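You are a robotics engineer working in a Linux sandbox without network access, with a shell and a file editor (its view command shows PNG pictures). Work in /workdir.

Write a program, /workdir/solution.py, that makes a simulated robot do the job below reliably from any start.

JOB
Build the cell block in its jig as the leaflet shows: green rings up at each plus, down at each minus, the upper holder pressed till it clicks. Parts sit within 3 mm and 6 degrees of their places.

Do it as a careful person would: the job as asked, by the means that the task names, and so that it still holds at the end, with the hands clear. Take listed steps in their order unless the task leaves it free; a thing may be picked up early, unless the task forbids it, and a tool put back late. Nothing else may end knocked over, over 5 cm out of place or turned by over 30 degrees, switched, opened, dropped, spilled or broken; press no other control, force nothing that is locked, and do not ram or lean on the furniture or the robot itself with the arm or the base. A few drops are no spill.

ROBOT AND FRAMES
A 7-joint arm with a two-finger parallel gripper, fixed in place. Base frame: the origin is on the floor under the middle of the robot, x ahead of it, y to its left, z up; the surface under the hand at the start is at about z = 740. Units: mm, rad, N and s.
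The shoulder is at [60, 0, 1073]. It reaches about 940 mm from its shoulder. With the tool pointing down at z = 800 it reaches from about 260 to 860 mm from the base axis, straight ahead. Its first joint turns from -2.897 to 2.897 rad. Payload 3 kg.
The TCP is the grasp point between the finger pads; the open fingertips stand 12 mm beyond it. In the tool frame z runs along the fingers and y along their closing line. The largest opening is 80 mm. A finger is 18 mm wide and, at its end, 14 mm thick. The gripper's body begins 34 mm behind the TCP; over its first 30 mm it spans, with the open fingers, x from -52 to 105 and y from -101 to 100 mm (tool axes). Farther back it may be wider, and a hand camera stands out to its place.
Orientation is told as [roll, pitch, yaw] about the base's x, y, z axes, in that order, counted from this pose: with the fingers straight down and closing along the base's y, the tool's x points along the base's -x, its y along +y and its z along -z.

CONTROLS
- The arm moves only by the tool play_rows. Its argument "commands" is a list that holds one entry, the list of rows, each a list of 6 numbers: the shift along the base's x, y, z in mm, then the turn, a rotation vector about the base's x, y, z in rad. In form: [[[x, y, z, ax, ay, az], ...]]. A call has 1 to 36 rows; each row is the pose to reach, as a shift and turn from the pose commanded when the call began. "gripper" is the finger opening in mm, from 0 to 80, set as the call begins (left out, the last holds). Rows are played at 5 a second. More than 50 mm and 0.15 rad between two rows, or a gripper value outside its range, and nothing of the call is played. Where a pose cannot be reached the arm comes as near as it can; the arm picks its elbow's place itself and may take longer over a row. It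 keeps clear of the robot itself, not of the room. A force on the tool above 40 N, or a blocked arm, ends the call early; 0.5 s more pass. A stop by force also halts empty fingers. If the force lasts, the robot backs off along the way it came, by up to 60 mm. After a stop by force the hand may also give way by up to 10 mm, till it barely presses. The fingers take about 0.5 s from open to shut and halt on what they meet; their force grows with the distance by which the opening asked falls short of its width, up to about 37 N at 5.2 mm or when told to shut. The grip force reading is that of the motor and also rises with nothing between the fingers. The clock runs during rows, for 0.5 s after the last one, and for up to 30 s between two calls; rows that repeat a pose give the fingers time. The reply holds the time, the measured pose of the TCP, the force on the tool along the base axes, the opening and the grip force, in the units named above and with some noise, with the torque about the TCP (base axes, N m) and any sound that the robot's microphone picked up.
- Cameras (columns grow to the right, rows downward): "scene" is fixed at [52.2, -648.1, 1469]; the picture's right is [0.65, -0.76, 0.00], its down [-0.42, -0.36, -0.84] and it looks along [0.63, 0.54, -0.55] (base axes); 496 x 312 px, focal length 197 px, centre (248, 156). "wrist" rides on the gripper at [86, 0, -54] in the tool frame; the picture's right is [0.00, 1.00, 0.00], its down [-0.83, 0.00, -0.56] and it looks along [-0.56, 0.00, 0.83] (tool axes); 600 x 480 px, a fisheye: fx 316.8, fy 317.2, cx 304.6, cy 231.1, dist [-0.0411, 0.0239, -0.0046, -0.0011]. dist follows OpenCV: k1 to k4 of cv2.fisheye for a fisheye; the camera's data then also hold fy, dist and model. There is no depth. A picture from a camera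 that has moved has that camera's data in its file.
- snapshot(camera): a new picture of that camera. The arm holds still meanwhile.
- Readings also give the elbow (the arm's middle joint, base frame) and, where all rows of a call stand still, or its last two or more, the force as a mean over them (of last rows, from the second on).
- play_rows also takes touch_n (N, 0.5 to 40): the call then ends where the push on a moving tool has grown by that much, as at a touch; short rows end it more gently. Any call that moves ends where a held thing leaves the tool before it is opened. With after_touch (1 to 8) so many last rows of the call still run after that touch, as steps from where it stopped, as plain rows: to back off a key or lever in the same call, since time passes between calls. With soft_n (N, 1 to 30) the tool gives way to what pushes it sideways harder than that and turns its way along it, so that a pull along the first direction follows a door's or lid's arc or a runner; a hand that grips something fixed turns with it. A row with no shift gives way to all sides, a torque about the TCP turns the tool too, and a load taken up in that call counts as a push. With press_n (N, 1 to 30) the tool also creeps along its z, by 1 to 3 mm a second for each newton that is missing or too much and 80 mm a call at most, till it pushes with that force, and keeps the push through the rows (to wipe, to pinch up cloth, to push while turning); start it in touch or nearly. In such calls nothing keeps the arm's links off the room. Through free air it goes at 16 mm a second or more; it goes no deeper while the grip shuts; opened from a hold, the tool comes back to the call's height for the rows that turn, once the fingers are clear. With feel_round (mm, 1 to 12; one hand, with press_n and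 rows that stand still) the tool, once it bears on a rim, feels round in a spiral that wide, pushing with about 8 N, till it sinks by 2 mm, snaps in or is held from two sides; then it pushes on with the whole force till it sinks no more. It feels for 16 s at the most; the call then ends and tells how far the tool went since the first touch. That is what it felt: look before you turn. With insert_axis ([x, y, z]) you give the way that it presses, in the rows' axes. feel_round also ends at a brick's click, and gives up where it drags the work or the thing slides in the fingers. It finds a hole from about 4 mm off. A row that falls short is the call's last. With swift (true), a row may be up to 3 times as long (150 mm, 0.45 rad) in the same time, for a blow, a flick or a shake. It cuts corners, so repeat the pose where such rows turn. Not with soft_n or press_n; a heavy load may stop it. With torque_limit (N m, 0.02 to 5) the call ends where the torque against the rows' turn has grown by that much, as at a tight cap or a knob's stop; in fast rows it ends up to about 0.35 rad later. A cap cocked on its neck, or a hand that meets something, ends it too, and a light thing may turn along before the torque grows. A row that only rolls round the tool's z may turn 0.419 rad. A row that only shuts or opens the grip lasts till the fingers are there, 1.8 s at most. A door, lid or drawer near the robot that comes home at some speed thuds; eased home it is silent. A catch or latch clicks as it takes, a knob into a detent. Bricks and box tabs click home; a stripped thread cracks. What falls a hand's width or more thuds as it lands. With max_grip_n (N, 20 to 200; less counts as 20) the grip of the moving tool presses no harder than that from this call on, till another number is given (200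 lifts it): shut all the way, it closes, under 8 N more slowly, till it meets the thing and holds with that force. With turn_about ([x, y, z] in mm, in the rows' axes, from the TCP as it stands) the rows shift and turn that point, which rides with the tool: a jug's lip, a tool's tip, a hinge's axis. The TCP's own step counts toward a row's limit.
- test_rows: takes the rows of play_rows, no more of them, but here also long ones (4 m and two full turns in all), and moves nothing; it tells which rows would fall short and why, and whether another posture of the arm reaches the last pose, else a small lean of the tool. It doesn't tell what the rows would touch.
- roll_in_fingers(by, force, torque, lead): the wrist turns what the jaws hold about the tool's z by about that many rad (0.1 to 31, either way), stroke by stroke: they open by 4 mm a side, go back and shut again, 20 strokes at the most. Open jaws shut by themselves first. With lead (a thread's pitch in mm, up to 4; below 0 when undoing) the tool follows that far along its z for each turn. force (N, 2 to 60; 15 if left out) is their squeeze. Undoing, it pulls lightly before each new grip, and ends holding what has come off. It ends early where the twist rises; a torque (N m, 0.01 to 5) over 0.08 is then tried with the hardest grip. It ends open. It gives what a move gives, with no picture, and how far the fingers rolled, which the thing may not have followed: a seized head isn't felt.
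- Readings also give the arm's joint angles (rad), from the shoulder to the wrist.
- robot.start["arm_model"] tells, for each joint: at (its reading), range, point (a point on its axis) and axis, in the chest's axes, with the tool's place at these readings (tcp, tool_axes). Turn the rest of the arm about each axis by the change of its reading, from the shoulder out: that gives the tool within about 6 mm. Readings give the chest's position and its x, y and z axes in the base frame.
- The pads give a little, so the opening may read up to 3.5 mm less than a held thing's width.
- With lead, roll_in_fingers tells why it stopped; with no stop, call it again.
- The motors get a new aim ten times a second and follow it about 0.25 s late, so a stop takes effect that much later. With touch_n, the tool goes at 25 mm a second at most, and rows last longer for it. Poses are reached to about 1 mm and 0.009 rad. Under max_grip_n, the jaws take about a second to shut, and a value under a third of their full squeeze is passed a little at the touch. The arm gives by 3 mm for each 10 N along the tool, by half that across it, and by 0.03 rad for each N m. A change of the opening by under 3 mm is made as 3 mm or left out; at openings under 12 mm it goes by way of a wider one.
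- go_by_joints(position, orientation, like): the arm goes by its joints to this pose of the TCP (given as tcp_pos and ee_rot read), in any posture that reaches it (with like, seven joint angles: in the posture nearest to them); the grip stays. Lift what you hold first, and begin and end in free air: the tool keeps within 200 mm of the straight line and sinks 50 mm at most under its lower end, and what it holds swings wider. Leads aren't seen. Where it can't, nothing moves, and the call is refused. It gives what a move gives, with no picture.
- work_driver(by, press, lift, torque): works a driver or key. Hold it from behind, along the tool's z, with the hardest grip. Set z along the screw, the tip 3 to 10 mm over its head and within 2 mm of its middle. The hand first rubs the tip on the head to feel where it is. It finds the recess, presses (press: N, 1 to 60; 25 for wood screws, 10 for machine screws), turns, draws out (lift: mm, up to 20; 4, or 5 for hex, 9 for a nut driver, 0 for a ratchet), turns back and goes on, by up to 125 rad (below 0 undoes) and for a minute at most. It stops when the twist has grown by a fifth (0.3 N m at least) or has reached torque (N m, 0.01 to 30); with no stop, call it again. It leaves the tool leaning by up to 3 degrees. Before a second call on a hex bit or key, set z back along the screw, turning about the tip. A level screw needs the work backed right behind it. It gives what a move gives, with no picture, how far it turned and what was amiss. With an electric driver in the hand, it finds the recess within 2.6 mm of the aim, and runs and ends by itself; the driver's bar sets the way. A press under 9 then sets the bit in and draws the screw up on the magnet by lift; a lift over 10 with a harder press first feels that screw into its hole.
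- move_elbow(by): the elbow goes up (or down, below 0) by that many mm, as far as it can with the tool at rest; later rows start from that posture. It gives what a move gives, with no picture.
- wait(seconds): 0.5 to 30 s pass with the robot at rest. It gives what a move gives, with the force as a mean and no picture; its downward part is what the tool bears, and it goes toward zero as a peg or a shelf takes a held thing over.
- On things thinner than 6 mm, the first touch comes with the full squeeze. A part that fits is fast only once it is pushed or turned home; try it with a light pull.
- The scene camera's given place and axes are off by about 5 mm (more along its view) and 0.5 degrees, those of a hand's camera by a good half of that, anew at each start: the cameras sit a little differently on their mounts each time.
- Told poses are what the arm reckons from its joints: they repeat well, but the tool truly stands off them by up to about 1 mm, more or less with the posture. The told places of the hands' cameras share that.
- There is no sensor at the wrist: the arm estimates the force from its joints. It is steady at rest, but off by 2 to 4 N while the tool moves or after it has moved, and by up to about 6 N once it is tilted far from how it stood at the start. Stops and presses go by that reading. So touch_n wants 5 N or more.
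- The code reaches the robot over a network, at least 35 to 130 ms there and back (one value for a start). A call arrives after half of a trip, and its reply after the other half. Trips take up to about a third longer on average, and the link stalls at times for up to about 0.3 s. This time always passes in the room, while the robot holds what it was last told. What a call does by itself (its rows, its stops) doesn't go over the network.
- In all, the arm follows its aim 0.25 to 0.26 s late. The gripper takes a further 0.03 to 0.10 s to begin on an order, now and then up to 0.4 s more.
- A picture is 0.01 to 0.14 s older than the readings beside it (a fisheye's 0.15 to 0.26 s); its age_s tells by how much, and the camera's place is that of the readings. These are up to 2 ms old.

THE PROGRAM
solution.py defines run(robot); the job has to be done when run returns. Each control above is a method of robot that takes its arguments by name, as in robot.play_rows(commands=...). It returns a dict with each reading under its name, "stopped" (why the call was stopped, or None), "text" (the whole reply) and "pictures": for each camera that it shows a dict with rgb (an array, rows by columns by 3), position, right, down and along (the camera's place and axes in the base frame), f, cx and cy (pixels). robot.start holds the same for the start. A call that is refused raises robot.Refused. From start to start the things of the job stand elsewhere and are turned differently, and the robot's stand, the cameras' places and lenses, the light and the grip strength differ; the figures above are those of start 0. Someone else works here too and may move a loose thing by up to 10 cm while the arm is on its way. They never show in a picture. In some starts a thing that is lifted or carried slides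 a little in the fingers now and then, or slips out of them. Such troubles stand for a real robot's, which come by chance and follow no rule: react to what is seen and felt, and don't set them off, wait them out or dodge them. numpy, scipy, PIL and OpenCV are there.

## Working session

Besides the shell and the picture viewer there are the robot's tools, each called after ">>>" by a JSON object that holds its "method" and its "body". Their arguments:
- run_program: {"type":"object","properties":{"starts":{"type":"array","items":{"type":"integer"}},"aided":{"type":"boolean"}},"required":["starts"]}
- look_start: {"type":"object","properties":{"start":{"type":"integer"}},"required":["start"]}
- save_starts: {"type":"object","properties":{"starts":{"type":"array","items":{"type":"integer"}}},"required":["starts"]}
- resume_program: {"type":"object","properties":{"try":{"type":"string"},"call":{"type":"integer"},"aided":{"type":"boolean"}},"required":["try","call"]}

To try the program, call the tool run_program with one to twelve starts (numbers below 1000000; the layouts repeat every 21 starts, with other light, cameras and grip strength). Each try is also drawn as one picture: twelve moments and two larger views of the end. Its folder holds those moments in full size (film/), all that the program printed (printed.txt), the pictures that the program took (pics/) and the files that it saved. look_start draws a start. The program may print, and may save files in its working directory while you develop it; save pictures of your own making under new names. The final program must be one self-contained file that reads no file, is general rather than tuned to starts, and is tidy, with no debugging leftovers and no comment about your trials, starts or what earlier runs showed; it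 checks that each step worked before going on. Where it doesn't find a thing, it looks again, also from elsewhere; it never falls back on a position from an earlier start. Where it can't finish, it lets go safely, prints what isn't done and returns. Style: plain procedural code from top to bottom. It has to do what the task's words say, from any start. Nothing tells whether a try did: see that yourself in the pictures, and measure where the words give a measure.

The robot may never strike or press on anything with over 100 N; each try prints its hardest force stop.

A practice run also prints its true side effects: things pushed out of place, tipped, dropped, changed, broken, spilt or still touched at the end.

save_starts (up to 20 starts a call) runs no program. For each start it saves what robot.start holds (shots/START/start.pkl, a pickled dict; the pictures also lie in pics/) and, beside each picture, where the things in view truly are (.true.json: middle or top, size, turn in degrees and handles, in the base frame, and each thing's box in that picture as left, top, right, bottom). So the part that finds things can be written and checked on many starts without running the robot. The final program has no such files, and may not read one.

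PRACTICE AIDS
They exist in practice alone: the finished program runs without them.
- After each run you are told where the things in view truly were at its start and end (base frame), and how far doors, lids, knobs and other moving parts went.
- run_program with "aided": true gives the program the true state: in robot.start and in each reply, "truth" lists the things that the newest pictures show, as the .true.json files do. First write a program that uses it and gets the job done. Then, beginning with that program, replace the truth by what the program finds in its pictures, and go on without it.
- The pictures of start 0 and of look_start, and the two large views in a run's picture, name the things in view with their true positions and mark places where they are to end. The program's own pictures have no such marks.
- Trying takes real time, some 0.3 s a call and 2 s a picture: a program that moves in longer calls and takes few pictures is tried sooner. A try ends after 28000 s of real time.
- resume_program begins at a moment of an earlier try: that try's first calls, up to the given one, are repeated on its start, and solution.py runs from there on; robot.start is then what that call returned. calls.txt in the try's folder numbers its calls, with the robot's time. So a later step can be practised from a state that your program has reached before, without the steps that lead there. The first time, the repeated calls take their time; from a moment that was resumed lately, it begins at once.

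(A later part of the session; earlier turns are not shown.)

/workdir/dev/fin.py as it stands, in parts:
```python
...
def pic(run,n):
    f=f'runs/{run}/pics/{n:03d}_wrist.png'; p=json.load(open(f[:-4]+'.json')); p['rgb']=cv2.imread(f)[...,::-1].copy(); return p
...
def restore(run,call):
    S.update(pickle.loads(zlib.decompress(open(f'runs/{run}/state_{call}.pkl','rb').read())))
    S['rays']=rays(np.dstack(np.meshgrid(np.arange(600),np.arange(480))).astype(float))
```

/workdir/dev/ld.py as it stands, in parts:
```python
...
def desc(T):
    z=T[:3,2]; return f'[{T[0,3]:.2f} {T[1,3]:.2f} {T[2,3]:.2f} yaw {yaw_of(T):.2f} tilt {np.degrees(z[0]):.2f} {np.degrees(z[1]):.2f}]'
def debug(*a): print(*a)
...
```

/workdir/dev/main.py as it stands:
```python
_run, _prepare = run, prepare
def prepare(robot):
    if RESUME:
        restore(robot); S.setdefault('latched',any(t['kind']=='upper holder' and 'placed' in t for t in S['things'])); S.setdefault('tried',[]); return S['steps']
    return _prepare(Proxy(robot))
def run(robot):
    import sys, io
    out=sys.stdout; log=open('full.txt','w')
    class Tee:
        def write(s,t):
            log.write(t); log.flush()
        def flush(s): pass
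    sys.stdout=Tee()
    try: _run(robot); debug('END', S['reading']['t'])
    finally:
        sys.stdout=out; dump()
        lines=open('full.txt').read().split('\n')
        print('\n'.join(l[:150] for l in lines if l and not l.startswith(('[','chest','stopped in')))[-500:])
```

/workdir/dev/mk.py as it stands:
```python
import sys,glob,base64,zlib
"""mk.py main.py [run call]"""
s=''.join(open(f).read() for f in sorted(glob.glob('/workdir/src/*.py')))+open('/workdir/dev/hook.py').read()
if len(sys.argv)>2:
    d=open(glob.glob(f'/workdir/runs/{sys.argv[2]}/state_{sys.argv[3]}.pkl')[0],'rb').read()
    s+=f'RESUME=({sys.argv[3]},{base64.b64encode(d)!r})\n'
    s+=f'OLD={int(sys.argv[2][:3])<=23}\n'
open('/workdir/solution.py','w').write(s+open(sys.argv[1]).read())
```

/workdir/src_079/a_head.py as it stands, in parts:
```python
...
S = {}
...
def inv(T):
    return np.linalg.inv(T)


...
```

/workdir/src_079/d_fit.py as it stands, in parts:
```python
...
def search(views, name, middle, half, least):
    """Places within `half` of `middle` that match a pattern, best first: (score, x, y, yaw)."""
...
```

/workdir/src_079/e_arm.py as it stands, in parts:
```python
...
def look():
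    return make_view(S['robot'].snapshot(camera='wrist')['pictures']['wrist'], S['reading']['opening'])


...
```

```bash
cd /workdir; cat dev/hook.py; cat dev/ld.py; cat src/f_find.py
```

```text
# ---- development hooks
import pickle, time, base64, zlib
LOG=[]; TR={}; CALLS=[0]; RESUME=None; OLD=False
_make_view=make_view
def make_view(picture, opening):
    v=_make_view(picture, opening); q=dict(picture); q['opening']=opening; q['call']=CALLS[0]
    q['things']=pickle.loads(pickle.dumps(S.get('things',[]))); q.pop('truth',None); LOG.append(q); v['n']=len(LOG)-1
    return v
def debug(*a):
    if a[0] is not None: print(f'[{CALLS[0]} p{len(LOG)-1}]',*a)
class Proxy:
    def __init__(s,r): s.r=r
    def __getattr__(s,k):
        f=getattr(s.r,k)
        if k not in ('play_rows','snapshot','wait','go_by_joints','move_elbow','test_rows'): return f
        def g(**kw):
            r=f(**kw); CALLS[0]+=1
            for t in r.get('truth',[]): TR[(t['name'],tuple(t['centre']))]=t
            S['truth']=r.get('truth',S.get('truth'))
            snd={q:r[q] for q in r if 'sound' in q or 'heard' in q}
            if (r.get('stopped') and 'as much as was asked' not in r['stopped']) or any(snd.values()) or 'click' in r['text'] or 'thud' in r['text']: debug('>>',str(r['stopped'])[:60],snd,r['tcp_pos'])
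            return r
        return g
def dump(**more):
    pickle.dump(dict(pics=LOG,truth=list(TR.values()),mount=S['mount'],lens=S['lens'],err=S['mount error'],things=S.get('things'),**more),open('log.pkl','wb'))
def checkpoint(tag='',steps=None):
    if steps is not None: S['steps']=steps
    open(f'state_{CALLS[0]}.pkl','wb').write(zlib.compress(pickle.dumps({k:v for k,v in S.items() if k not in('robot','rays','clouds','survey')}|{'survey':[dict(v,rgb=None) for v in S['survey']]}))); debug('CHECKPOINT',tag)
def restore(robot):
    S.update(pickle.loads(zlib.decompress(base64.b64decode(RESUME[1])))); CALLS[0]=RESUME[0]
    if OLD: S['mount error']=as_step(S['mount']@nudge(S['mount error'])@inv(S['mount']))
    S['robot']=Proxy(robot); S['rays']=rays(np.dstack(np.meshgrid(np.arange(600),np.arange(480))).astype(float))
np.set_printoptions(precision=2,suppress=True,linewidth=170)
def desc(T):
    z=T[:3,2]; return f'[{T[0,3]:.2f} {T[1,3]:.2f} {T[2,3]:.2f} yaw {yaw_of(T):.2f} tilt {np.degrees(z[0]):.2f} {np.degrees(z[1]):.2f}]'
import glob, pickle, sys, os
os.chdir('/workdir')
for f in sorted(glob.glob('/workdir/src/*.py')): exec(compile(open(f).read(), f, 'exec'), globals())
PAL={MAT:(60,110,60),PURPLE:(200,0,200),BLUE:(255,80,0),ORANGE:(0,140,255),YELLOW:(0,255,255),RED:(0,0,255),BLACK:(0,0,0),GREY:(200,200,200),PCB:(0,255,0),RING:(200,255,150),HIDDEN:(90,60,60)}
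def paint(l):
    o=np.zeros(l.shape+(3,),np.uint8)
    for k,c in PAL.items(): o[l==k]=c
    return o
def tile(ims, cols, path='dev/a.png'):
    ims=[i if i.ndim==3 else np.dstack([i]*3) for i in ims]
    h = max(i.shape[0] for i in ims); w = max(i.shape[1] for i in ims)
    ims = [np.pad(i, ((0, h - i.shape[0]), (0, w - i.shape[1]), (0, 0))) for i in ims]
    while len(ims) % cols: ims.append(np.zeros_like(ims[0]))
    cv2.imwrite(path, np.vstack([np.hstack(ims[i:i + cols]) for i in range(0, len(ims), cols)]))
import time, json
def startpic(s):
    d=pickle.load(open(f'shots/{s}/start.pkl','rb'))
    return d
def toolof(r): return pose(r['tcp_pos'], Rotation.from_euler('xyz', r['ee_rot']).as_matrix() @ FINGERS_DOWN)
def begin(s):
    d=startpic(s); learn_camera(d['pictures']['wrist'], toolof(d)); return d
TRUTH=pickle.load(open('dev/truth.pkl','rb'))
def overlay(view,items,others=(),sc=3,pad=15,g=.8,reach=2,crop=None):
    O=[outline(view,it,list(items)+list(others)) for it in items]
    uv=np.vstack([o[1] for o in O])
    if not len(uv): return np.zeros((5,5,3),np.uint8)
    x0,y0=np.maximum(uv.min(0)-pad,0).astype(int); x1,y1=np.minimum(uv.max(0)+pad,[600,480]).astype(int)
    if crop: x0,y0,x1,y1=crop
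    im=(255*np.clip(view['rgb'][y0:y1,x0:x1,::-1]/255.,0,1)**g).astype(np.uint8)
    im=cv2.resize(im,None,fx=sc,fy=sc,interpolation=cv2.INTER_CUBIC)
    for P,px,n,c in O:
        if not len(P): continue
        out,ok=find_edges(view,px,n,c,reach)
        for (u,v),o,k in zip(px,out,ok):
            cv2.circle(im,(int(((u-x0+.5)*sc-.5)*16),int(((v-y0+.5)*sc-.5)*16)),16,(0,0,255) if k and abs(o)<.6 else (0,255,255) if k else (255,255,0),-1,cv2.LINE_AA,4)
    return im
np.set_printoptions(precision=2,suppress=True,linewidth=170)
def survey_of(s,run='008'):
    begin(s); L,T=pickle.load(open(f'runs/{run}_start{s}/views.pkl','rb'))
    return [make_view(p,p.get('opening',80)) for t,p in L],T
def load(run):
    D=pickle.load(open(glob.glob(f'runs/{run}/log.pkl')[0],'rb')); S['lens']=D['lens']; S['mount']=D['mount']; S['mount error']=D['err']
    S['rays']=rays(np.dstack(np.meshgrid(np.arange(600),np.arange(480))).astype(float))
    return D
def views_of(D,idx=None):
    return [make_view(D['pics'][i],D['pics'][i]['opening']) for i in (range(len(D['pics'])) if idx is None else idx)]
def desc(T):
    z=T[:3,2]; return f'[{T[0,3]:.2f} {T[1,3]:.2f} {T[2,3]:.2f} yaw {yaw_of(T):.2f} tilt {np.degrees(z[0]):.2f} {np.degrees(z[1]):.2f}]'
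def debug(*a): print(*a)
_load=load
def load(run):
    D=_load(run)
    if int(run[:3])<=23: S['mount error']=D['err']=as_step(S['mount']@nudge(D['err'])@inv(S['mount']))
    return D
def recal(D,spread=(0.1,0.05,0.1,.7,.7,.7)):
    V=views_of(D,range(1,6)); j=[t for t in D['things'] if t['kind']=='jig'][0]
    S['mount error']=np.r_[camera_shift(V),0,0,0]
    return fit(thing('jig',flat(*j['pose'][:2,3],748.2,yaw_of(j['pose']))),V,[8,8,.2,.15,.15,3],reaches=(8,5,3,2,2),mount_spread=np.array(spread))
def raw(D,i):
    return np.clip(balance(D['pics'][i]['rgb'].astype(np.float32))[...,::-1],0,255).astype(np.uint8)
def closeup(D,idx,point,half=90,sc=2,n=1):
    V=views_of(D,idx); out=[]
    for v in best_views(V,np.array(point,float),n):
        u,w=project(move(inv(camera_of(v)),point)).astype(int); im=np.pad(np.clip(v['rgb'][...,::-1],0,255).astype(np.uint8),((half,half),(half,half),(0,0)))
        out.append(cv2.resize(im[w:w+2*half,u:u+2*half],None,fx=sc,fy=sc,interpolation=cv2.INTER_CUBIC))
    return out
def last(D,n=11): return range(len(D['pics'])-n,len(D['pics']))

# ---------------------------------------------------------------- finding the things

def find_jig(view):
    views = [view]
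    start = bearing(S['tool'][:3, 3])
    for azimuth in (0, -35, 35, None):
        for _, x, y, yaw in search(views, 'jig', polar(450, start / 2, 0), 550, 0.55):
            T, share = fit(thing('jig', flat(x, y, TABLE + 8.2, yaw)), views[-1:], [8, 8, 0, 0, 0, 4])
            if share > 0.35:
                return thing('jig', T)
        if azimuth is not None:
            views.append(look_from(tool_pose(polar(480, azimuth, 1040), azimuth)))
    raise Trouble('the jig was not found')


def camera_shift(views):
    """How far the camera is off its told place, as the black tips of the open fingers show it."""
    black = np.mean([classify(view['rgb']) == BLACK for view in views], 0) > 0.7
    _, blobs = cv2.connectedComponents(black.astype(np.uint8))
    across, offsets = np.zeros((3, 3)), np.zeros(3)
    for side in BOTH:
        tip = np.array([3.0, side * 43.32, 0.85])
        u, v = project(move(inv(S['mount']), tip)).astype(int)
        sight = S['mount'][:3, :3] @ unit(S['rays'][blobs == np.median(blobs[v - 9:v + 10, u - 9:u + 10])].mean(0))
        across += np.eye(3) - np.outer(sight, sight)
        offsets += (np.eye(3) - np.outer(sight, sight)) @ (tip - S['mount'][:3, 3])
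    return np.linalg.solve(across, offsets)


def calibrate(jig):
    """Look at the jig from several sides, and solve for its pose and the camera's true mount."""
    middle, ahead = jig['pose'][:3, 3], yaw_of(jig['pose']) + 90
    views = [look_from(facing(middle, ahead + yaw, distance, slant))
             for yaw, distance, slant in ((-80, 270, 22), (0, 330, 30), (0, 250, 0), (90, 270, 22), (170, 270, 15))]
    S['mount error'] = np.r_[camera_shift(views), 0, 0, 0]
    jig['pose'], share = fit(jig, views, [8, 8, 0.2, 0.15, 0.15, 3], reaches=(8, 5, 3, 2, 2),
                             mount_spread=[0.1, 0.05, 0.1, 0.7, 0.7, 0.7])
    if share < 0.5:
        raise Trouble('the jig could not be measured')
    return views


def read_marks(jig, views):
    """The sign of each column: 1 where the jig's strip has a red plus, else -1."""
    cross = np.array([(0, 0, 0), (3, 0, 0), (-3, 0, 0), (0, 3, 0), (0, -3, 0)])
    shares = [colour_share(views, move(jig['pose'], cross + (u, MARKS_AT, 0)), RED) for u in COLUMNS]
    debug('marks', np.array(shares))
    return [1 if share > max(shares) / 2 else -1 for share in shares]


def survey(jig):
    """Pictures of the whole bench, from other places each time."""
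    straighten_arm()
    S['surveys'] += 1
    inner, aside = ((470, 0), (410, 8), (440, -8))[S['surveys'] % 3]
    stops = [(inner, a) for a in (40, 11, -18, -47)] + [(720, a) for a in (-50, -29, -8, 13, 34)]
    views = []
    for distance, azimuth in stops:
        azimuth += bearing(jig['pose'][:3, 3]) + aside
        views.append(look_from(tool_pose(polar(distance, azimuth, 1020), azimuth)))
    return views


def known(kind, placed=None):
    return [item for item in S['things'] if item['kind'] == kind and placed in (None, 'placed' in item)]


def alike(kind):
    """The known things that have a part's colour."""
    return known(kind) + known('jig') * (kind == 'plate')


def nearby(item, distance=170):
    """The other things that may hide this one."""
    return [other for other in S['things'] if other is not item and other['kind'] != 'leaflet'
            and np.linalg.norm(other['pose'][:2, 3] - item['pose'][:2, 3]) < distance]


def best_views(views, point, count=3):
    """The views that show a point, and what is around it, from nearest by."""
    around = point + 40 * np.array([(0, 0, 0), (1, 0, 0), (-1, 0, 0), (0, 1, 0), (0, -1, 0)])
    costs = []
    for view in views:
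        hidden = labels_at(view, project(move(inv(camera_of(view)), around))) == HIDDEN
        costs.append(np.inf if hidden[0] else np.linalg.norm(camera_of(view)[:3, 3] - point) + 100 * hidden.sum())
    return [views[k] for k in np.argsort(costs)[:count] if costs[k] < np.inf]


def blot_out(view, items):
    """The view with these things blotted out."""
    label = view['label'].copy()
    for item in items:
        points = move(inv(camera_of(view)) @ item['pose'], 1.1 * cloud(item['kind']))
        if points[:, 2].min() > 20:
            cv2.fillConvexPoly(label, cv2.convexHull(np.rint(project(points)).astype(np.int32)), HIDDEN)
    return dict(view, label=label)


def end_up(item):
    """1 for a thing the right way up, -1 for one upside down, 0 for one on its side or a leaning cell or board."""
    up = item['pose'][2, 2]
    return int(np.sign(up)) if abs(up) > (0.97 if item['kind'] in ('cell', 'board') else 0.7) else 0


def upturned_plate(item):
    return item['kind'] == 'plate' and end_up(item) != 1


def uphill(item):
    """The turn about a tilted thing's own z that takes its steepest way up into its y."""
    return np.degrees(np.arctan2(*item['pose'][2, :2]))


def within(item, point, half_sizes):
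    """Whether, seen from above, a point lies in a rectangle round a thing's middle."""
    return (abs(move(inv(item['pose']), point)[:2]) < half_sizes).all()


def cells_in(caddy):
    return [cell for cell in known('cell') if within(caddy, cell['pose'][:3, 3], (66, 43))]


def in_its_stand(board):
    near = [np.linalg.norm((board['pose'] - stand['pose'])[:2, 3]) < 35 for stand in known('stand')]
    return end_up(board) and any(near)


def refit(item, views, shift=4.0, rise=0.6, reaches=(8, 5, 3, 2), joined=(), may_turn=True, may_tilt=False):
    """Fit a thing that rests on something: it is free to shift and turn, but as a rule hardly to rise, nor to tilt."""
    spin = 0 if not may_turn or (item['kind'] == 'cell' and end_up(item)) else shift
    return fit(item, views, [shift, shift, rise, 6 * may_tilt, 6 * may_tilt, spin], nearby(item), reaches,
               pose(rotation=item['pose'][:3, :3].T), joined=joined)


def band_share(cell, views):
    """How well the white band shows at that end of a cell which is taken for plus."""
    sights = [unit(move(inv(cell), camera_of(view)[:3, 3]) * (1, 1, 0)) for view in views]
    return sum(colour_share([view], move(cell, 10.3 * sight + [(0, 0, z) for z in (27, 28.6, 30)]), GREY) / len(views)
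               for view, sight in zip(views, sights))


def tab_down(plate):
    """A slanting plate looks alike either way up. It is upturned if its tab then just reaches the mat."""
    upturned = plate @ pose(rotation=turn('x', 180 * (plate[2, 2] > 0)))
    return upturned if abs(move(upturned, [(7, 0, 20), (-7, 0, 20)])[:, 2].min() - TABLE) < 5 else plate


def refit_loose(item, views):
    """Fit a loose thing. If it fits poorly as it is, it may have come to lie on something else."""
    kind, lying = item['kind'], end_up(item) == 0
    askew = 0.04 < abs(item['pose'][2, 2]) < 0.997
    T, share = refit(item, views, rise=3.0 if askew else 0.6, may_tilt=askew)
    if share < 0.65 and (lying or kind not in ('cell', 'board', 'stand')):
        propped, better = max((refit(thing(kind, raised(item['pose'], height)), views, 5.0, 5.0, (12, 8, 5, 3, 2),
                                     may_tilt=True) for height in (0, 10, 22)), key=lambda result: result[1])
        if better > max(0.5, share + 0.15) and move(propped, cloud(kind))[:, 2].min() > TABLE - 3:
            debug('propped', kind, desc(propped), share, better)
            T, share = propped, better - 0.1
    return T, share


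def body_pose(kind, point, views, floor):
    """By random trials, the pose near a point in which a part's body keeps to its colour and ends where that ends."""
    colour, _, half = BODIES[kind]
    maps = [dict(view, label=np.sqrt(cv2.GaussianBlur(((view['label'] & colour) > 0) + 0.3 * (view['label'] == HIDDEN),
                                                      (0, 0), 3))) for view in views]
    probes = np.array(list(product(*(np.r_[np.linspace(5 - h, h - 5, 5), -h - 9, h + 9] if h else [0] for h in half))))
    inside = (abs(probes) <= half).all(1)
    weight = np.where(inside, 1 / inside.sum(), -0.5 / (~inside).sum())
    random, middles, turns = np.random.default_rng(0), point[None], Rotation.identity(1)
    for shift, swing in ((25, 2), (12, 0.4), (6, 0.15), (3, 0.07), (1.5, 0.03)):
        chosen = random.integers(len(middles), size=5000)
        middles = middles[chosen] + random.normal(0, shift, (5000, 3))
        turns = Rotation.from_rotvec(random.normal(0, swing, (5000, 3))) * turns[chosen]
        points = middles[:, None] + probes @ turns.inv().as_matrix()
        score = sum(labels_at(view, project(move(inv(camera_of(view)), points))) @ weight for view in maps)
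        best = np.argsort(-score * (points[:, inside, 2].min(1) > floor - 3))[:40]
        middles, turns = middles[best], turns[best]
    return pose(middles[0], turns[0].as_matrix())


def add_if_new(kind, T, confirmed):
    apart = 15 if kind == 'cell' else 25
    if confirmed and all(np.linalg.norm(T[:3, 3] - other['pose'][:3, 3]) > apart for other in known(kind)):
        S['things'].append(thing(kind, tab_down(T) if kind == 'plate' else T))


def add_stray(kind, views, point, floor=TABLE):
    """Add the part that lies, leans or stands near this point, above the level `floor`, if its outline confirms it."""
    masked = [blot_out(view, [item for item in alike(kind) if item['pose'][2, 3] > floor - 10]) for view in views]
    body, middle = body_pose(kind, point, best_views(masked, point, 5), floor), pose((0, 0, BODIES[kind][1]))
    showing = best_views(views, body[:3, 3])

    def sunk(T):
        return move(T, cloud(kind))[:, 2].min() < floor - 5

    def merit(T, share):
        return share + 0.3 * (kind == 'cell') * band_share(T, showing) - 0.1 * (kind == 'plate') * sunk(T)

    for reaches in ((12, 8, 5, 3, 2), (5, 3, 2)):
        fits = [refit(thing(kind, body @ pose((0, 0, z), turn('x', flip)) @ inv(middle)), showing, 4.0, 4.0, reaches,
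                      may_tilt=True) for flip in (0, 180) for z in (-7, 0, 7)]
        T, share = max(fits, key=lambda result: merit(*result))
        body = T @ middle
    debug('stray', point, kind, desc(T), [round(float(s), 2) for U, s in fits])
    # With so much grey about, a plate has to match well, and on the block to lie about level.
    likely = share > 0.42 if kind != 'plate' else share > 0.65 and (floor == TABLE or abs(T[2, 2]) > 0.75)
    add_if_new(kind, T, likely and not sunk(T))


def add_cells_in_the_block(views):
    """Add the cells that have fallen upright into a socket, or between four sockets."""
    holder = known('lower holder', placed=True)[0]['pose']
    places = [(u, v, 36.9) for u, v in SOCKETS] + [(u - 12.25, 0, 50.3) for u in COLUMNS[1:]]
    for place, flip in product(places, (0, 180)):
        T, share = refit(thing('cell', holder @ pose(place, turn('x', flip))), views, 2.0, reaches=(5, 3, 2))
        add_if_new('cell', T, share > 0.6 and missing('cell'))


def guesses(pattern, x, y, yaw):
    """The poses that a match of a pattern stands for."""
    if pattern.endswith('end'):
        in_caddy = any(within(caddy, (x, y, TABLE), (66, 43)) for caddy in known('caddy'))
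        return [pose((x, y, TABLE + 35 + 6 * in_caddy), turn('x', 0 if pattern == 'plus end' else 180))]
    if pattern == 'lying holder':
        return [flat(x, y, TABLE + 32, yaw + a) @ pose((0, v, 0), turn('x', 105)) for a in (0, 180) for v in (0, 12)]
    if pattern == 'lying board':
        return [flat(x, y, TABLE + 3, yaw + a) @ pose((0, 33, 0), turn('x', 90)) for a in (0, 180)]
    if pattern == 'stand':
        return [flat(x, y, TABLE + 7.5, yaw) @ pose((u, v, 0)) for u in (0, -20, 20) for v in (-17, 0, 17)]
    return [flat(x, y, TABLE, yaw)]


def room_to_the_edge(points):
    """How far these points keep from the sides and the front of the bench, to which the jig is screwed."""
    along, back, _ = move(inv(S['jig']['pose']), points).T
    return min(np.min(648 - abs(along)), np.min(back + 332))


def places_of(pattern, views, least):
    """Where a pattern matches anywhere on the bench but in the leaflet's pictures, best first."""
    found = search(views, pattern, S['jig']['pose'][:3, 3], 700, least)
    pages = [thing('leaflet', levelled(leaflet['pose'], TABLE) @ pose((0, 215, 0))) for leaflet in known('leaflet')]
    return [(x, y, yaw) for _, x, y, yaw in found if radius((x, y)) < 1000 and room_to_the_edge((x, y, TABLE)) > 10
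            and not any(within(page, (x, y, TABLE), (210, 200)) for page in pages)]


def missing(kind):
    return dict(PARTS, caddy=2)[kind] - len(known(kind))


def add_things(kind, pattern, views, least, least_share=0.4):
    """Add the missing things of a kind that match a pattern and whose outline confirms it."""
    # The block's place is left out, and for the grey plates all of the grey jig.
    left_out = (115, 58) if kind == 'plate' else (80, 32)
    if not missing(kind):
        return
    for x, y, yaw in places_of(pattern, views, least)[:missing(kind) + 8]:
        if missing(kind) and not within(S['jig'], (x, y, TABLE), left_out):
            poses = guesses(pattern, x, y, yaw)
            showing = best_views(views, poses[0][:3, 3])
            T, share = max((refit_loose(thing(kind, T), showing) for T in poses), key=lambda result: result[1])
            add_if_new(kind, T, share > least_share)


def take_stock():
    """Survey the bench and list anew all that is not yet built in."""
    jig = S['jig']
    views = S['survey'] = survey(jig)
    S['things'] = [item for item in S['things'] if 'placed' in item]
    S['things'] += [thing('leaflet', flat(x, y, TABLE, yaw) @ pose(rotation=turn('x', -30))) for _, x, y, yaw
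                    in search(views, 'leaflet', polar(850, bearing(jig['pose'][:3, 3]) - 5, 0), 200, 0.6)[:1]]
    add_things('caddy', 'caddy', views, 0.4)
    add_things('cell', 'plus end', views, 0.42)
    add_things('cell', 'minus end', views, 0.6)
    add_things('upper holder', 'upper holder', views, 0.4)
    add_things('lower holder', 'lower holder', views, 0.4)
    add_things('lower holder', 'lying holder', views, 0.3)
    add_things('plate', 'plate', views, 0.4, 0.75)
    # In its stand the board shows little of itself; unless it lies somewhere, a faint match will do.
    for pattern, least_share in (('stand', 0.45), ('lying board', 0.4), ('stand', 0.2)):
        add_things('board', pattern, views, 0.3, least_share)
    for board in filter(end_up, known('board', placed=False)):
        S['stand'] = thing('stand', raised(board['pose'], -7.5))
    S['things'] += [S['stand']] if 'stand' in S else []
    # Wherever the colour of a missing part is not accounted for, the hand takes a closer look.
    for kind in filter(missing, PARTS):
        masked = [blot_out(view, alike(kind)) for view in views]
        for x, y, _ in places_of(f'stray {kind}', masked, 0.3)[:missing(kind) + 1]:
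            point = np.array([x, y, TABLE + 25])
            if missing(kind):
                add_stray(kind, look_round(point) + views, point)
    add_things('plate', 'plate', views, 0.4, 0.55)


def free_spot(without):
    """A place on the bare mat, in easy reach, far from other things and the bench's front edge, and not overused."""
    jig = S['jig']['pose']
    middle = bearing(jig[:3, 3])
    around = np.array([(x, y, 0) for x in range(-100, 101, 25) for y in range(-100, 101, 25)])

    def merit(spot):
        room = np.linalg.norm(obstacles(spot, without)[:, :2] - spot[:2], axis=1).min(initial=170)
        bare = colour_share(best_views(S['survey'], spot, 1) or S['survey'], spot + around, MAT)
        forward = max(0, -60 - move(inv(jig), spot)[1])
        used = sum(np.linalg.norm((T[:3, 3] - spot)[:2]) < 40 for T in S['tried'])
        return (room + 200 * bare - forward / 2 - 8 * max(0, used - 2)
                - abs(radius(spot) - 560) / 5 - abs(bearing(spot) - middle) / 2)

    return max((polar(r, middle + a, TABLE) for r in range(440, 681, 40) for a in range(-42, 43, 6)), key=merit)
```

```bash
cd /workdir; cat > dev/t158.py <<'E'
exec(open('/workdir/dev/fin.py').read())
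restore('080_start158',541)
print(S['mount error'])
for t in S['things']:
    if t['kind'] in('jig','lower holder','upper holder'): print(t['kind'],desc(t['pose']), (inv(S['jig']['pose'])@t['pose'])[:3,3])
ims=[]
for n in (131,134,229,266):
    im=pic('080_start158',n)['rgb'][...,::-1]
    ims.append(cv2.resize(im[120:420,150:450],None,fx=2.2,fy=2.2,interpolation=cv2.INTER_CUBIC))
cv2.imwrite('dev/a.png',np.vstack([np.hstack(ims[:2]),np.hstack(ims[2:])]))
E
python dev/t158.py
```

```text
[ 3.27  1.36 -4.73  0.18 -0.06 -0.13]
jig [595.56 148.68 747.94 yaw -90.05 tilt 0.00 -0.00] [0. 0. 0.]
lower holder [594.50 147.45 749.83 yaw -90.36 tilt 0.00 0.00] [ 1.23 -1.06  1.89]
upper holder [594.42 148.17 812.43 yaw -90.13 tilt 0.00 -0.00] [ 0.5  -1.14 64.49]Traceback (most recent call last):
  File "/workdir/dev/t158.py", line 8, in <module>
    im=pic('080_start158',n)['rgb'][...,::-1]
       ~~~^^^^^^^^^^^^^^^^^^
  File "<string>", line 4, in pic
FileNotFoundError: [Errno 2] No such file or directory: 'runs/080_start158/pics/131_wrist.json'
```

View /workdir/dev/a.png

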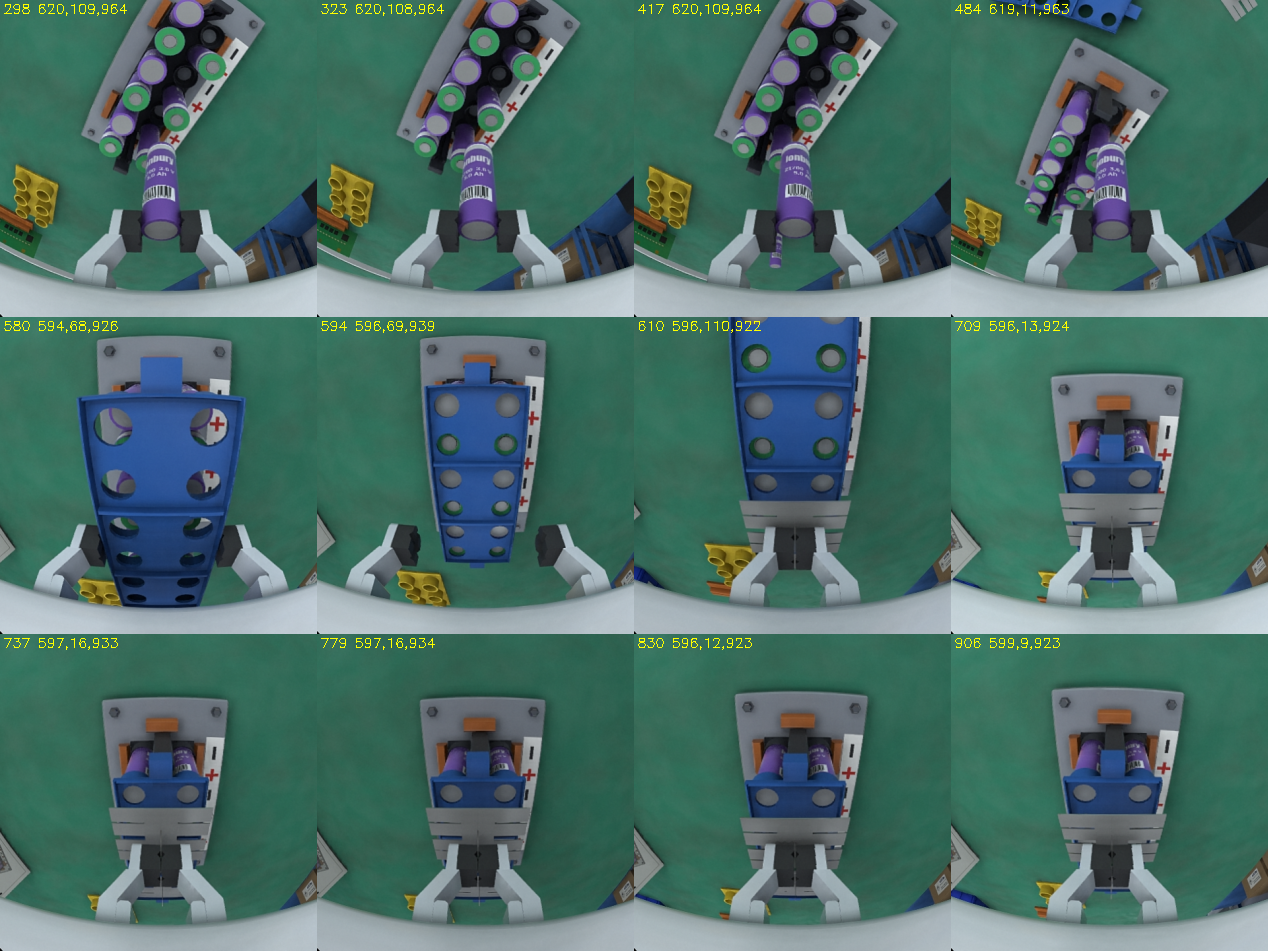

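```bash
cd /workdir; cat > dev/main_truth.py <<'E'
exec_main = None
_measure_base = measure_base
def measure_base(base, view):
    T=_measure_base(base, view)
    J=S['jig']['pose']
    out=[]
    for t in S.get('truth') or []:
        if any(k in t['name'] for k in ('holder','plate','jig')):
            out.append((t['name'], np.round(t['centre'],1).tolist(), t.get('turn', t.get('turn_deg'))))
    debug('TRUTH', out)
    debug('EST base', desc(T), 'held', desc(S['held']['pose']) if S['held'] else None, 'tool', desc(S['tool']))
    return T
_lower=lower
N=[0]
def lower(item, goal, slack):
    r=_lower(item, goal, slack)
    v=look()
    debug('AFTER', r, [(t['name'], np.round(t['centre'],1).tolist(), t.get('turn', t.get('turn_deg'))) for t in S.get('truth') or [] if any(k in t['name'] for k in ('holder','plate'))], 'tool', desc(S['tool']), 'est', desc(S['tool']@item['grip']))
    if N[0]==0: print(S['truth'][:3])
    N[0]+=1
    if N[0]>=4: raise SystemExit
    return r
E
cat dev/main.py >> dev/main_truth.py; python dev/mk.py dev/main_truth.py 080_start158 541; ls runs/080_start158/pics | head -5; ls runs | tail -5
```

```text
000_scene.json
000_scene.png
000_wrist.json
000_wrist.png
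003_wrist.json
079_start157
079_start158
079_start159
080_start153
080_start158
```

>>> {"method": "resume_program", "body": {"try": "080_start158", "call": 541, "aided": true}}

```text
start 158: the program ran to its end; ended at 1202 s after 51 calls; force stops 0; side effects: wj nickel is still touched; picture: runs/081_start158/film.png
truly, at the start (base frame, mm): black lower holder middle [718.0, 317.0, 776.0], turned -6.0 degrees; green sensing board middle [749.0, 577.0, 781.0], turned 1.0 degrees; banded cell middle [788.0, -154.0, 775.0], turned -114.0 degrees; banded cell middle [675.0, -139.0, 781.0], turned -19.0 degrees; banded cell middle [727.0, -178.0, 781.0], turned 122.0 degrees; banded cell middle [682.0, -185.0, 781.0], turned 75.0 degrees; banded cell middle [812.0, -93.0, 775.0], turned -117.0 degrees; banded cell middle [563.0, 317.0, 775.0], turned -112.0 degrees; banded cell middle [668.0, -94.0, 781.0], turned -113.0 degrees; banded cell middle [725.0, 402.0, 781.0], turned -166.0 degrees; banded cell middle [803.0, 449.0, 775.0], turned -149.0 degrees; banded cell middle [675.0, 492.0, 781.0], turned -41.0 degrees; banded cell middle [677.0, 446.0, 781.0], turned 53.0 degrees; banded cell middle [721.0, 494.0, 781.0], turned 6.0 degrees; tabbed nickel plate middle [531.0, -114.0, 750.0], turned 75.0 degrees; tabbed nickel plate middle [500.0, -270.0, 750.0], turned 69.0 degrees
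truly, at the end (base frame, mm): black lower holder middle [595.0, 150.0, 786.0], turned -90.0 degrees; banded cell middle [577.0, 162.0, 787.0], turned -50.0 degrees; banded cell middle [577.0, 137.0, 787.0], turned -179.0 degrees; banded cell middle [612.0, 113.0, 787.0], turned -101.0 degrees; banded cell middle [577.0, 113.0, 787.0], turned 29.0 degrees; banded cell middle [577.0, 88.0, 787.0], turned -11.0 degrees; banded cell middle [612.0, 137.0, 787.0], turned -136.0 degrees; banded cell middle [612.0, 162.0, 787.0], turned -39.0 degrees; banded cell middle [612.0, 88.0, 787.0], turned 74.0 degrees; tabbed nickel plate middle [531.0, -114.0, 750.0], turned 75.0 degrees; tabbed nickel plate middle [500.0, -270.0, 750.0], turned 69.0 degrees; tabbed nickel plate middle [595.0, 197.0, 838.0], turned -90.0 degrees; blue upper holder middle [595.0, 150.0, 821.0], turned -90.0 degrees; yellow cell caddy middle [700.0, 447.0, 752.0], turned -88.0 degrees; yellow cell caddy middle [698.0, -136.0, 752.0], turned -82.0 degrees; leaflet middle [985.0, 132.0, 873.0], turned -80.0 degrees
```

```bash
cd /workdir; cut -c1-420 runs/081_start158/full.txt | grep -v "grip \[" | head -60
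```

```text
[541 p-1] CHECKPOINT 
[541 p-1] STEP nickel plate 1
[543 p0] base [ 0.27  0.02  0.79  0.    0.   -0.02] 0.87
[543 p0] TRUTH [('black lower holder', [594.0, 150.0, 786.0], None), ('tabbed nickel plate', [531.0, -114.0, 750.0], None), ('tabbed nickel plate', [500.0, -270.0, 750.0], None)]
[543 p0] EST base [594.44 147.90 813.22 yaw -90.15 tilt 0.00 0.00] held None tool [593.20 162.40 923.60 yaw -90.16 tilt 0.40 0.11]
[543 p0] PART plate [ 716.13 -341.06  741.33] [-4.15  0.    0.  ] [-0.  0. 15.]
[545 p1] locate plate [ 0.96  0.67 -0.64] 0.9
[547 p2] locate plate [ 0.06  0.36 -0.24] 0.94
[547 p2] locate plate [-0.02 -0.15  0.03] 0.91
[554 p2] pick plate [ 0.12 -0.22  0.08  0.11  0.    0.11] width 0.8 39.4
[557 p3] base [ 0.   -0.14  0.94  0.    0.    0.04] 0.98
[557 p3] TRUTH [('black lower holder', [594.0, 150.0, 786.0], None), ('tabbed nickel plate', [531.0, -114.0, 750.0], None), ('tabbed nickel plate', [500.0, -270.0, 750.0], None)]
[557 p3] EST base [594.30 147.90 813.37 yaw -90.11 tilt 0.00 0.00] held [593.71 195.30 854.27 yaw 90.09 tilt 0.24 0.05] tool [594.30 196.80 869.20 yaw -89.87 tilt -0.29 -0.00]
[561 p3] settled [ 0.02 -0.03  0.29  0.03  0.2   0.17] [0.1, 0.5, 0.2]
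[562 p3] down [-0.18 -0.13 -3.11  0.03  0.2   0.17] [0.4, 0.4, 2.8]
[563 p4] AFTER False [('black lower holder', [594.0, 150.0, 786.0], None), ('tabbed nickel plate', [531.0, -114.0, 750.0], None), ('tabbed nickel plate', [500.0, -270.0, 750.0], None)] tool [595.10 197.20 843.10 yaw -90.22 tilt -0.00 -0.23] est [595.16 197.03 828.18 yaw 89.72 tilt -0.03 0.20]
[{'name': 'black lower holder', 'centre': [594.0, 150.0, 786.0], 'size': [166.0, 60.0, 73.0], 'yaw': -90.0, 'tilt': 0, 'foot_top_z': [750.0, 823.0]}, {'name': 'green sensing board', 'centre': [594.0, 150.0, 785.0], 'size': [154.0, 7.0, 66.0], 'yaw': 90.0, 'tilt': 0, 'foot_top_z': [752.0, 818.0]}, {'name': 'banded cell', 'centre': [577.0, 211.0, 787.0], 'size': [21.0, 21.0, 70.0], 'yaw': -97.0, 'tilt': 0, 'foot_top_z'
[565 p5] base [ 0.   -0.05  0.87  0.    0.   -0.02] 1.0
[565 p5] TRUTH [('black lower holder', [594.0, 150.0, 786.0], None), ('tabbed nickel plate', [531.0, -114.0, 750.0], None), ('tabbed nickel plate', [500.0, -270.0, 750.0], None)]
[565 p5] EST base [594.25 147.90 813.30 yaw -90.13 tilt 0.00 0.00] held [594.43 195.72 855.22 yaw 89.84 tilt -0.02 0.27] tool [595.00 197.20 870.30 yaw -90.22 tilt -0.00 -0.23]
[571 p5] settled [ 0.52 -0.18  0.32 -0.04 -0.26  0.06] [0.5, 0.6, 0.3]
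[572 p5] down [ 0.52 -0.48 -3.48 -0.04 -0.26  0.06] [0.9, 0.5, 1.0]
[573 p6] AFTER False [('black lower holder', [594.0, 150.0, 786.0], None), ('tabbed nickel plate', [531.0, -114.0, 750.0], None), ('tabbed nickel plate', [500.0, -270.0, 750.0], None)] tool [595.50 196.50 843.40 yaw -90.22 tilt -0.11 0.23] est [595.49 196.45 828.48 yaw 89.81 tilt 0.03 -0.26]
[575 p7] base [-0.   -0.22  0.8   0.    0.   -0.01] 1.0
[575 p7] TRUTH [('black lower holder', [594.0, 150.0, 786.0], None), ('tabbed nickel plate', [531.0, -114.0, 750.0], None), ('tabbed nickel plate', [500.0, -270.0, 750.0], None)]
[575 p7] EST base [594.04 147.90 813.24 yaw -90.14 tilt 0.00 0.00] held [594.51 195.47 854.70 yaw 89.91 tilt 0.09 -0.16] tool [595.10 196.60 869.80 yaw -90.22 tilt -0.11 0.23]
[580 p7] settled [ 0.11  0.21  0.16 -0.11 -0.18  0.02] [0.4, -0.6, 0.7]
[581 p7] down [-0.19 -0.79 -3.44  0.01 -0.01  0.08] [-1.9, -1.1, 8.3]
[582 p8] AFTER False [('black lower holder', [595.0, 150.0, 786.0], None), ('tabbed nickel plate', [531.0, -114.0, 750.0], None), ('tabbed nickel plate', [500.0, -270.0, 750.0], None)] tool [594.80 197.20 843.30 yaw -90.27 tilt 0.00 0.00] est [594.81 197.10 828.38 yaw 89.79 tilt -0.01 -0.01]
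[584 p9] base [ 0.    0.25  0.77  0.    0.   -0.04] 1.0
[584 p9] TRUTH [('black lower holder', [595.0, 150.0, 786.0], None), ('tabbed nickel plate', [531.0, -114.0, 750.0], None), ('tabbed nickel plate', [500.0, -270.0, 750.0], None)]
[584 p9] EST base [594.28 147.90 813.21 yaw -90.17 tilt 0.00 0.00] held [594.01 195.57 855.20 yaw 89.91 tilt 0.15 -0.14] tool [594.70 197.20 870.30 yaw -90.22 tilt -0.11 0.29]
[590 p9] settled [ 0.    0.63  0.63 -0.28  0.12 -0.06] [-0.1, 0.5, -0.4]
[591 p9] down [ 0.    0.33 -3.37 -0.16  0.12 -0.11] [0.4, 1.0, 1.3]
[592 p10] AFTER False [('black lower holder', [595.0, 150.0, 786.0], None), ('tabbed nickel plate', [531.0, -114.0, 750.0], None), ('tabbed nickel plate', [500.0, -270.0, 750.0], None)] tool [595.60 197.00 843.20 yaw -90.10 tilt -0.11 -0.11] est [595.60 196.87 828.28 yaw 89.94 tilt 0.16 0.12]
```

```bash
cd /workdir; cat > dev/stat_ins.py <<'E'
import glob,re,collections
st=collections.defaultdict(collections.Counter)
for f in sorted(glob.glob('runs/0[5-8]*_start*/full.txt')):
    kind=None;n=0
    for l in open(f):
        m=re.search(r'\] PART (.*?) \[',l)
        if m: kind=m.group(1); n=0
        if '] base [' in l and kind: n+=1
        if 'would not go in' in l: st[kind]['fail']+=1; kind=None; print(f,l.strip())
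        if ('] placed [' in l or '] resting' in l) and kind: st[kind][n]+=1; 
        if ('] placed [' in l or '] resting' in l) and kind:
            if n>3: print(f,kind,n)
            kind=None
for k,v in st.items(): print(k,sorted(v.items(),key=lambda x:str(x[0])))
E
python dev/stat_ins.py; grep -l "would not go in" runs/0[6-7]*/printed.txt | xargs grep -c "would not go in"
```

```text
runs/060_start88/full.txt plate 4
runs/060_start90/full.txt cell 5
runs/060_start91/full.txt nickel plate 2: the plate would not go in
runs/060_start93/full.txt plate 5
runs/060_start94/full.txt plate 4
runs/060_start96/full.txt plate 6
runs/062_start106/full.txt plate 5
runs/062_start106/full.txt plate 5
runs/062_start107/full.txt cell 5
runs/062_start107/full.txt plate 5
runs/062_start107/full.txt nickel plate 3: the plate would not go in
runs/062_start107/full.txt plate 5
runs/062_start110/full.txt cell 6
runs/062_start112/full.txt plate 5
runs/062_start113/full.txt cell 5
runs/062_start113/full.txt plate 5
runs/062_start113/full.txt plate 5
runs/062_start115/full.txt cell 7
runs/062_start116/full.txt cell 7
runs/062_start116/full.txt cell 5
runs/066_start118/full.txt plate 8
runs/073_start90/full.txt nickel plate 3: the plate would not go in
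runs/080_start153/full.txt cell 4
runs/080_start158/full.txt nickel plate 1: the plate would not go in
runs/080_start158/full.txt nickel plate 1: the plate would not go in
runs/080_start158/full.txt nickel plate 1: the plate would not go in
runs/080_start158/full.txt plate 5
runs/080_start158/full.txt nickel plate 2: the plate would not go in
cell [(0, 2), (1, 287), (2, 8), (3, 3), (4, 1), (5, 4), (6, 1), (7, 2)]
board [(1, 24)]
upper holder [(1, 23), (2, 1), (3, 1)]
plate [(1, 67), (2, 8), (3, 5), (4, 2), (5, 9), (6, 1), (8, 1), ('fail', 7)]
lower holder [(1, 25), (2, 1)]
runs/060_start91/printed.txt:1
runs/062_start107/printed.txt:1
runs/063_start118/printed.txt:2
runs/067_start132/printed.txt:1
runs/073_start90/printed.txt:1
runs/079_start158/printed.txt:3
```

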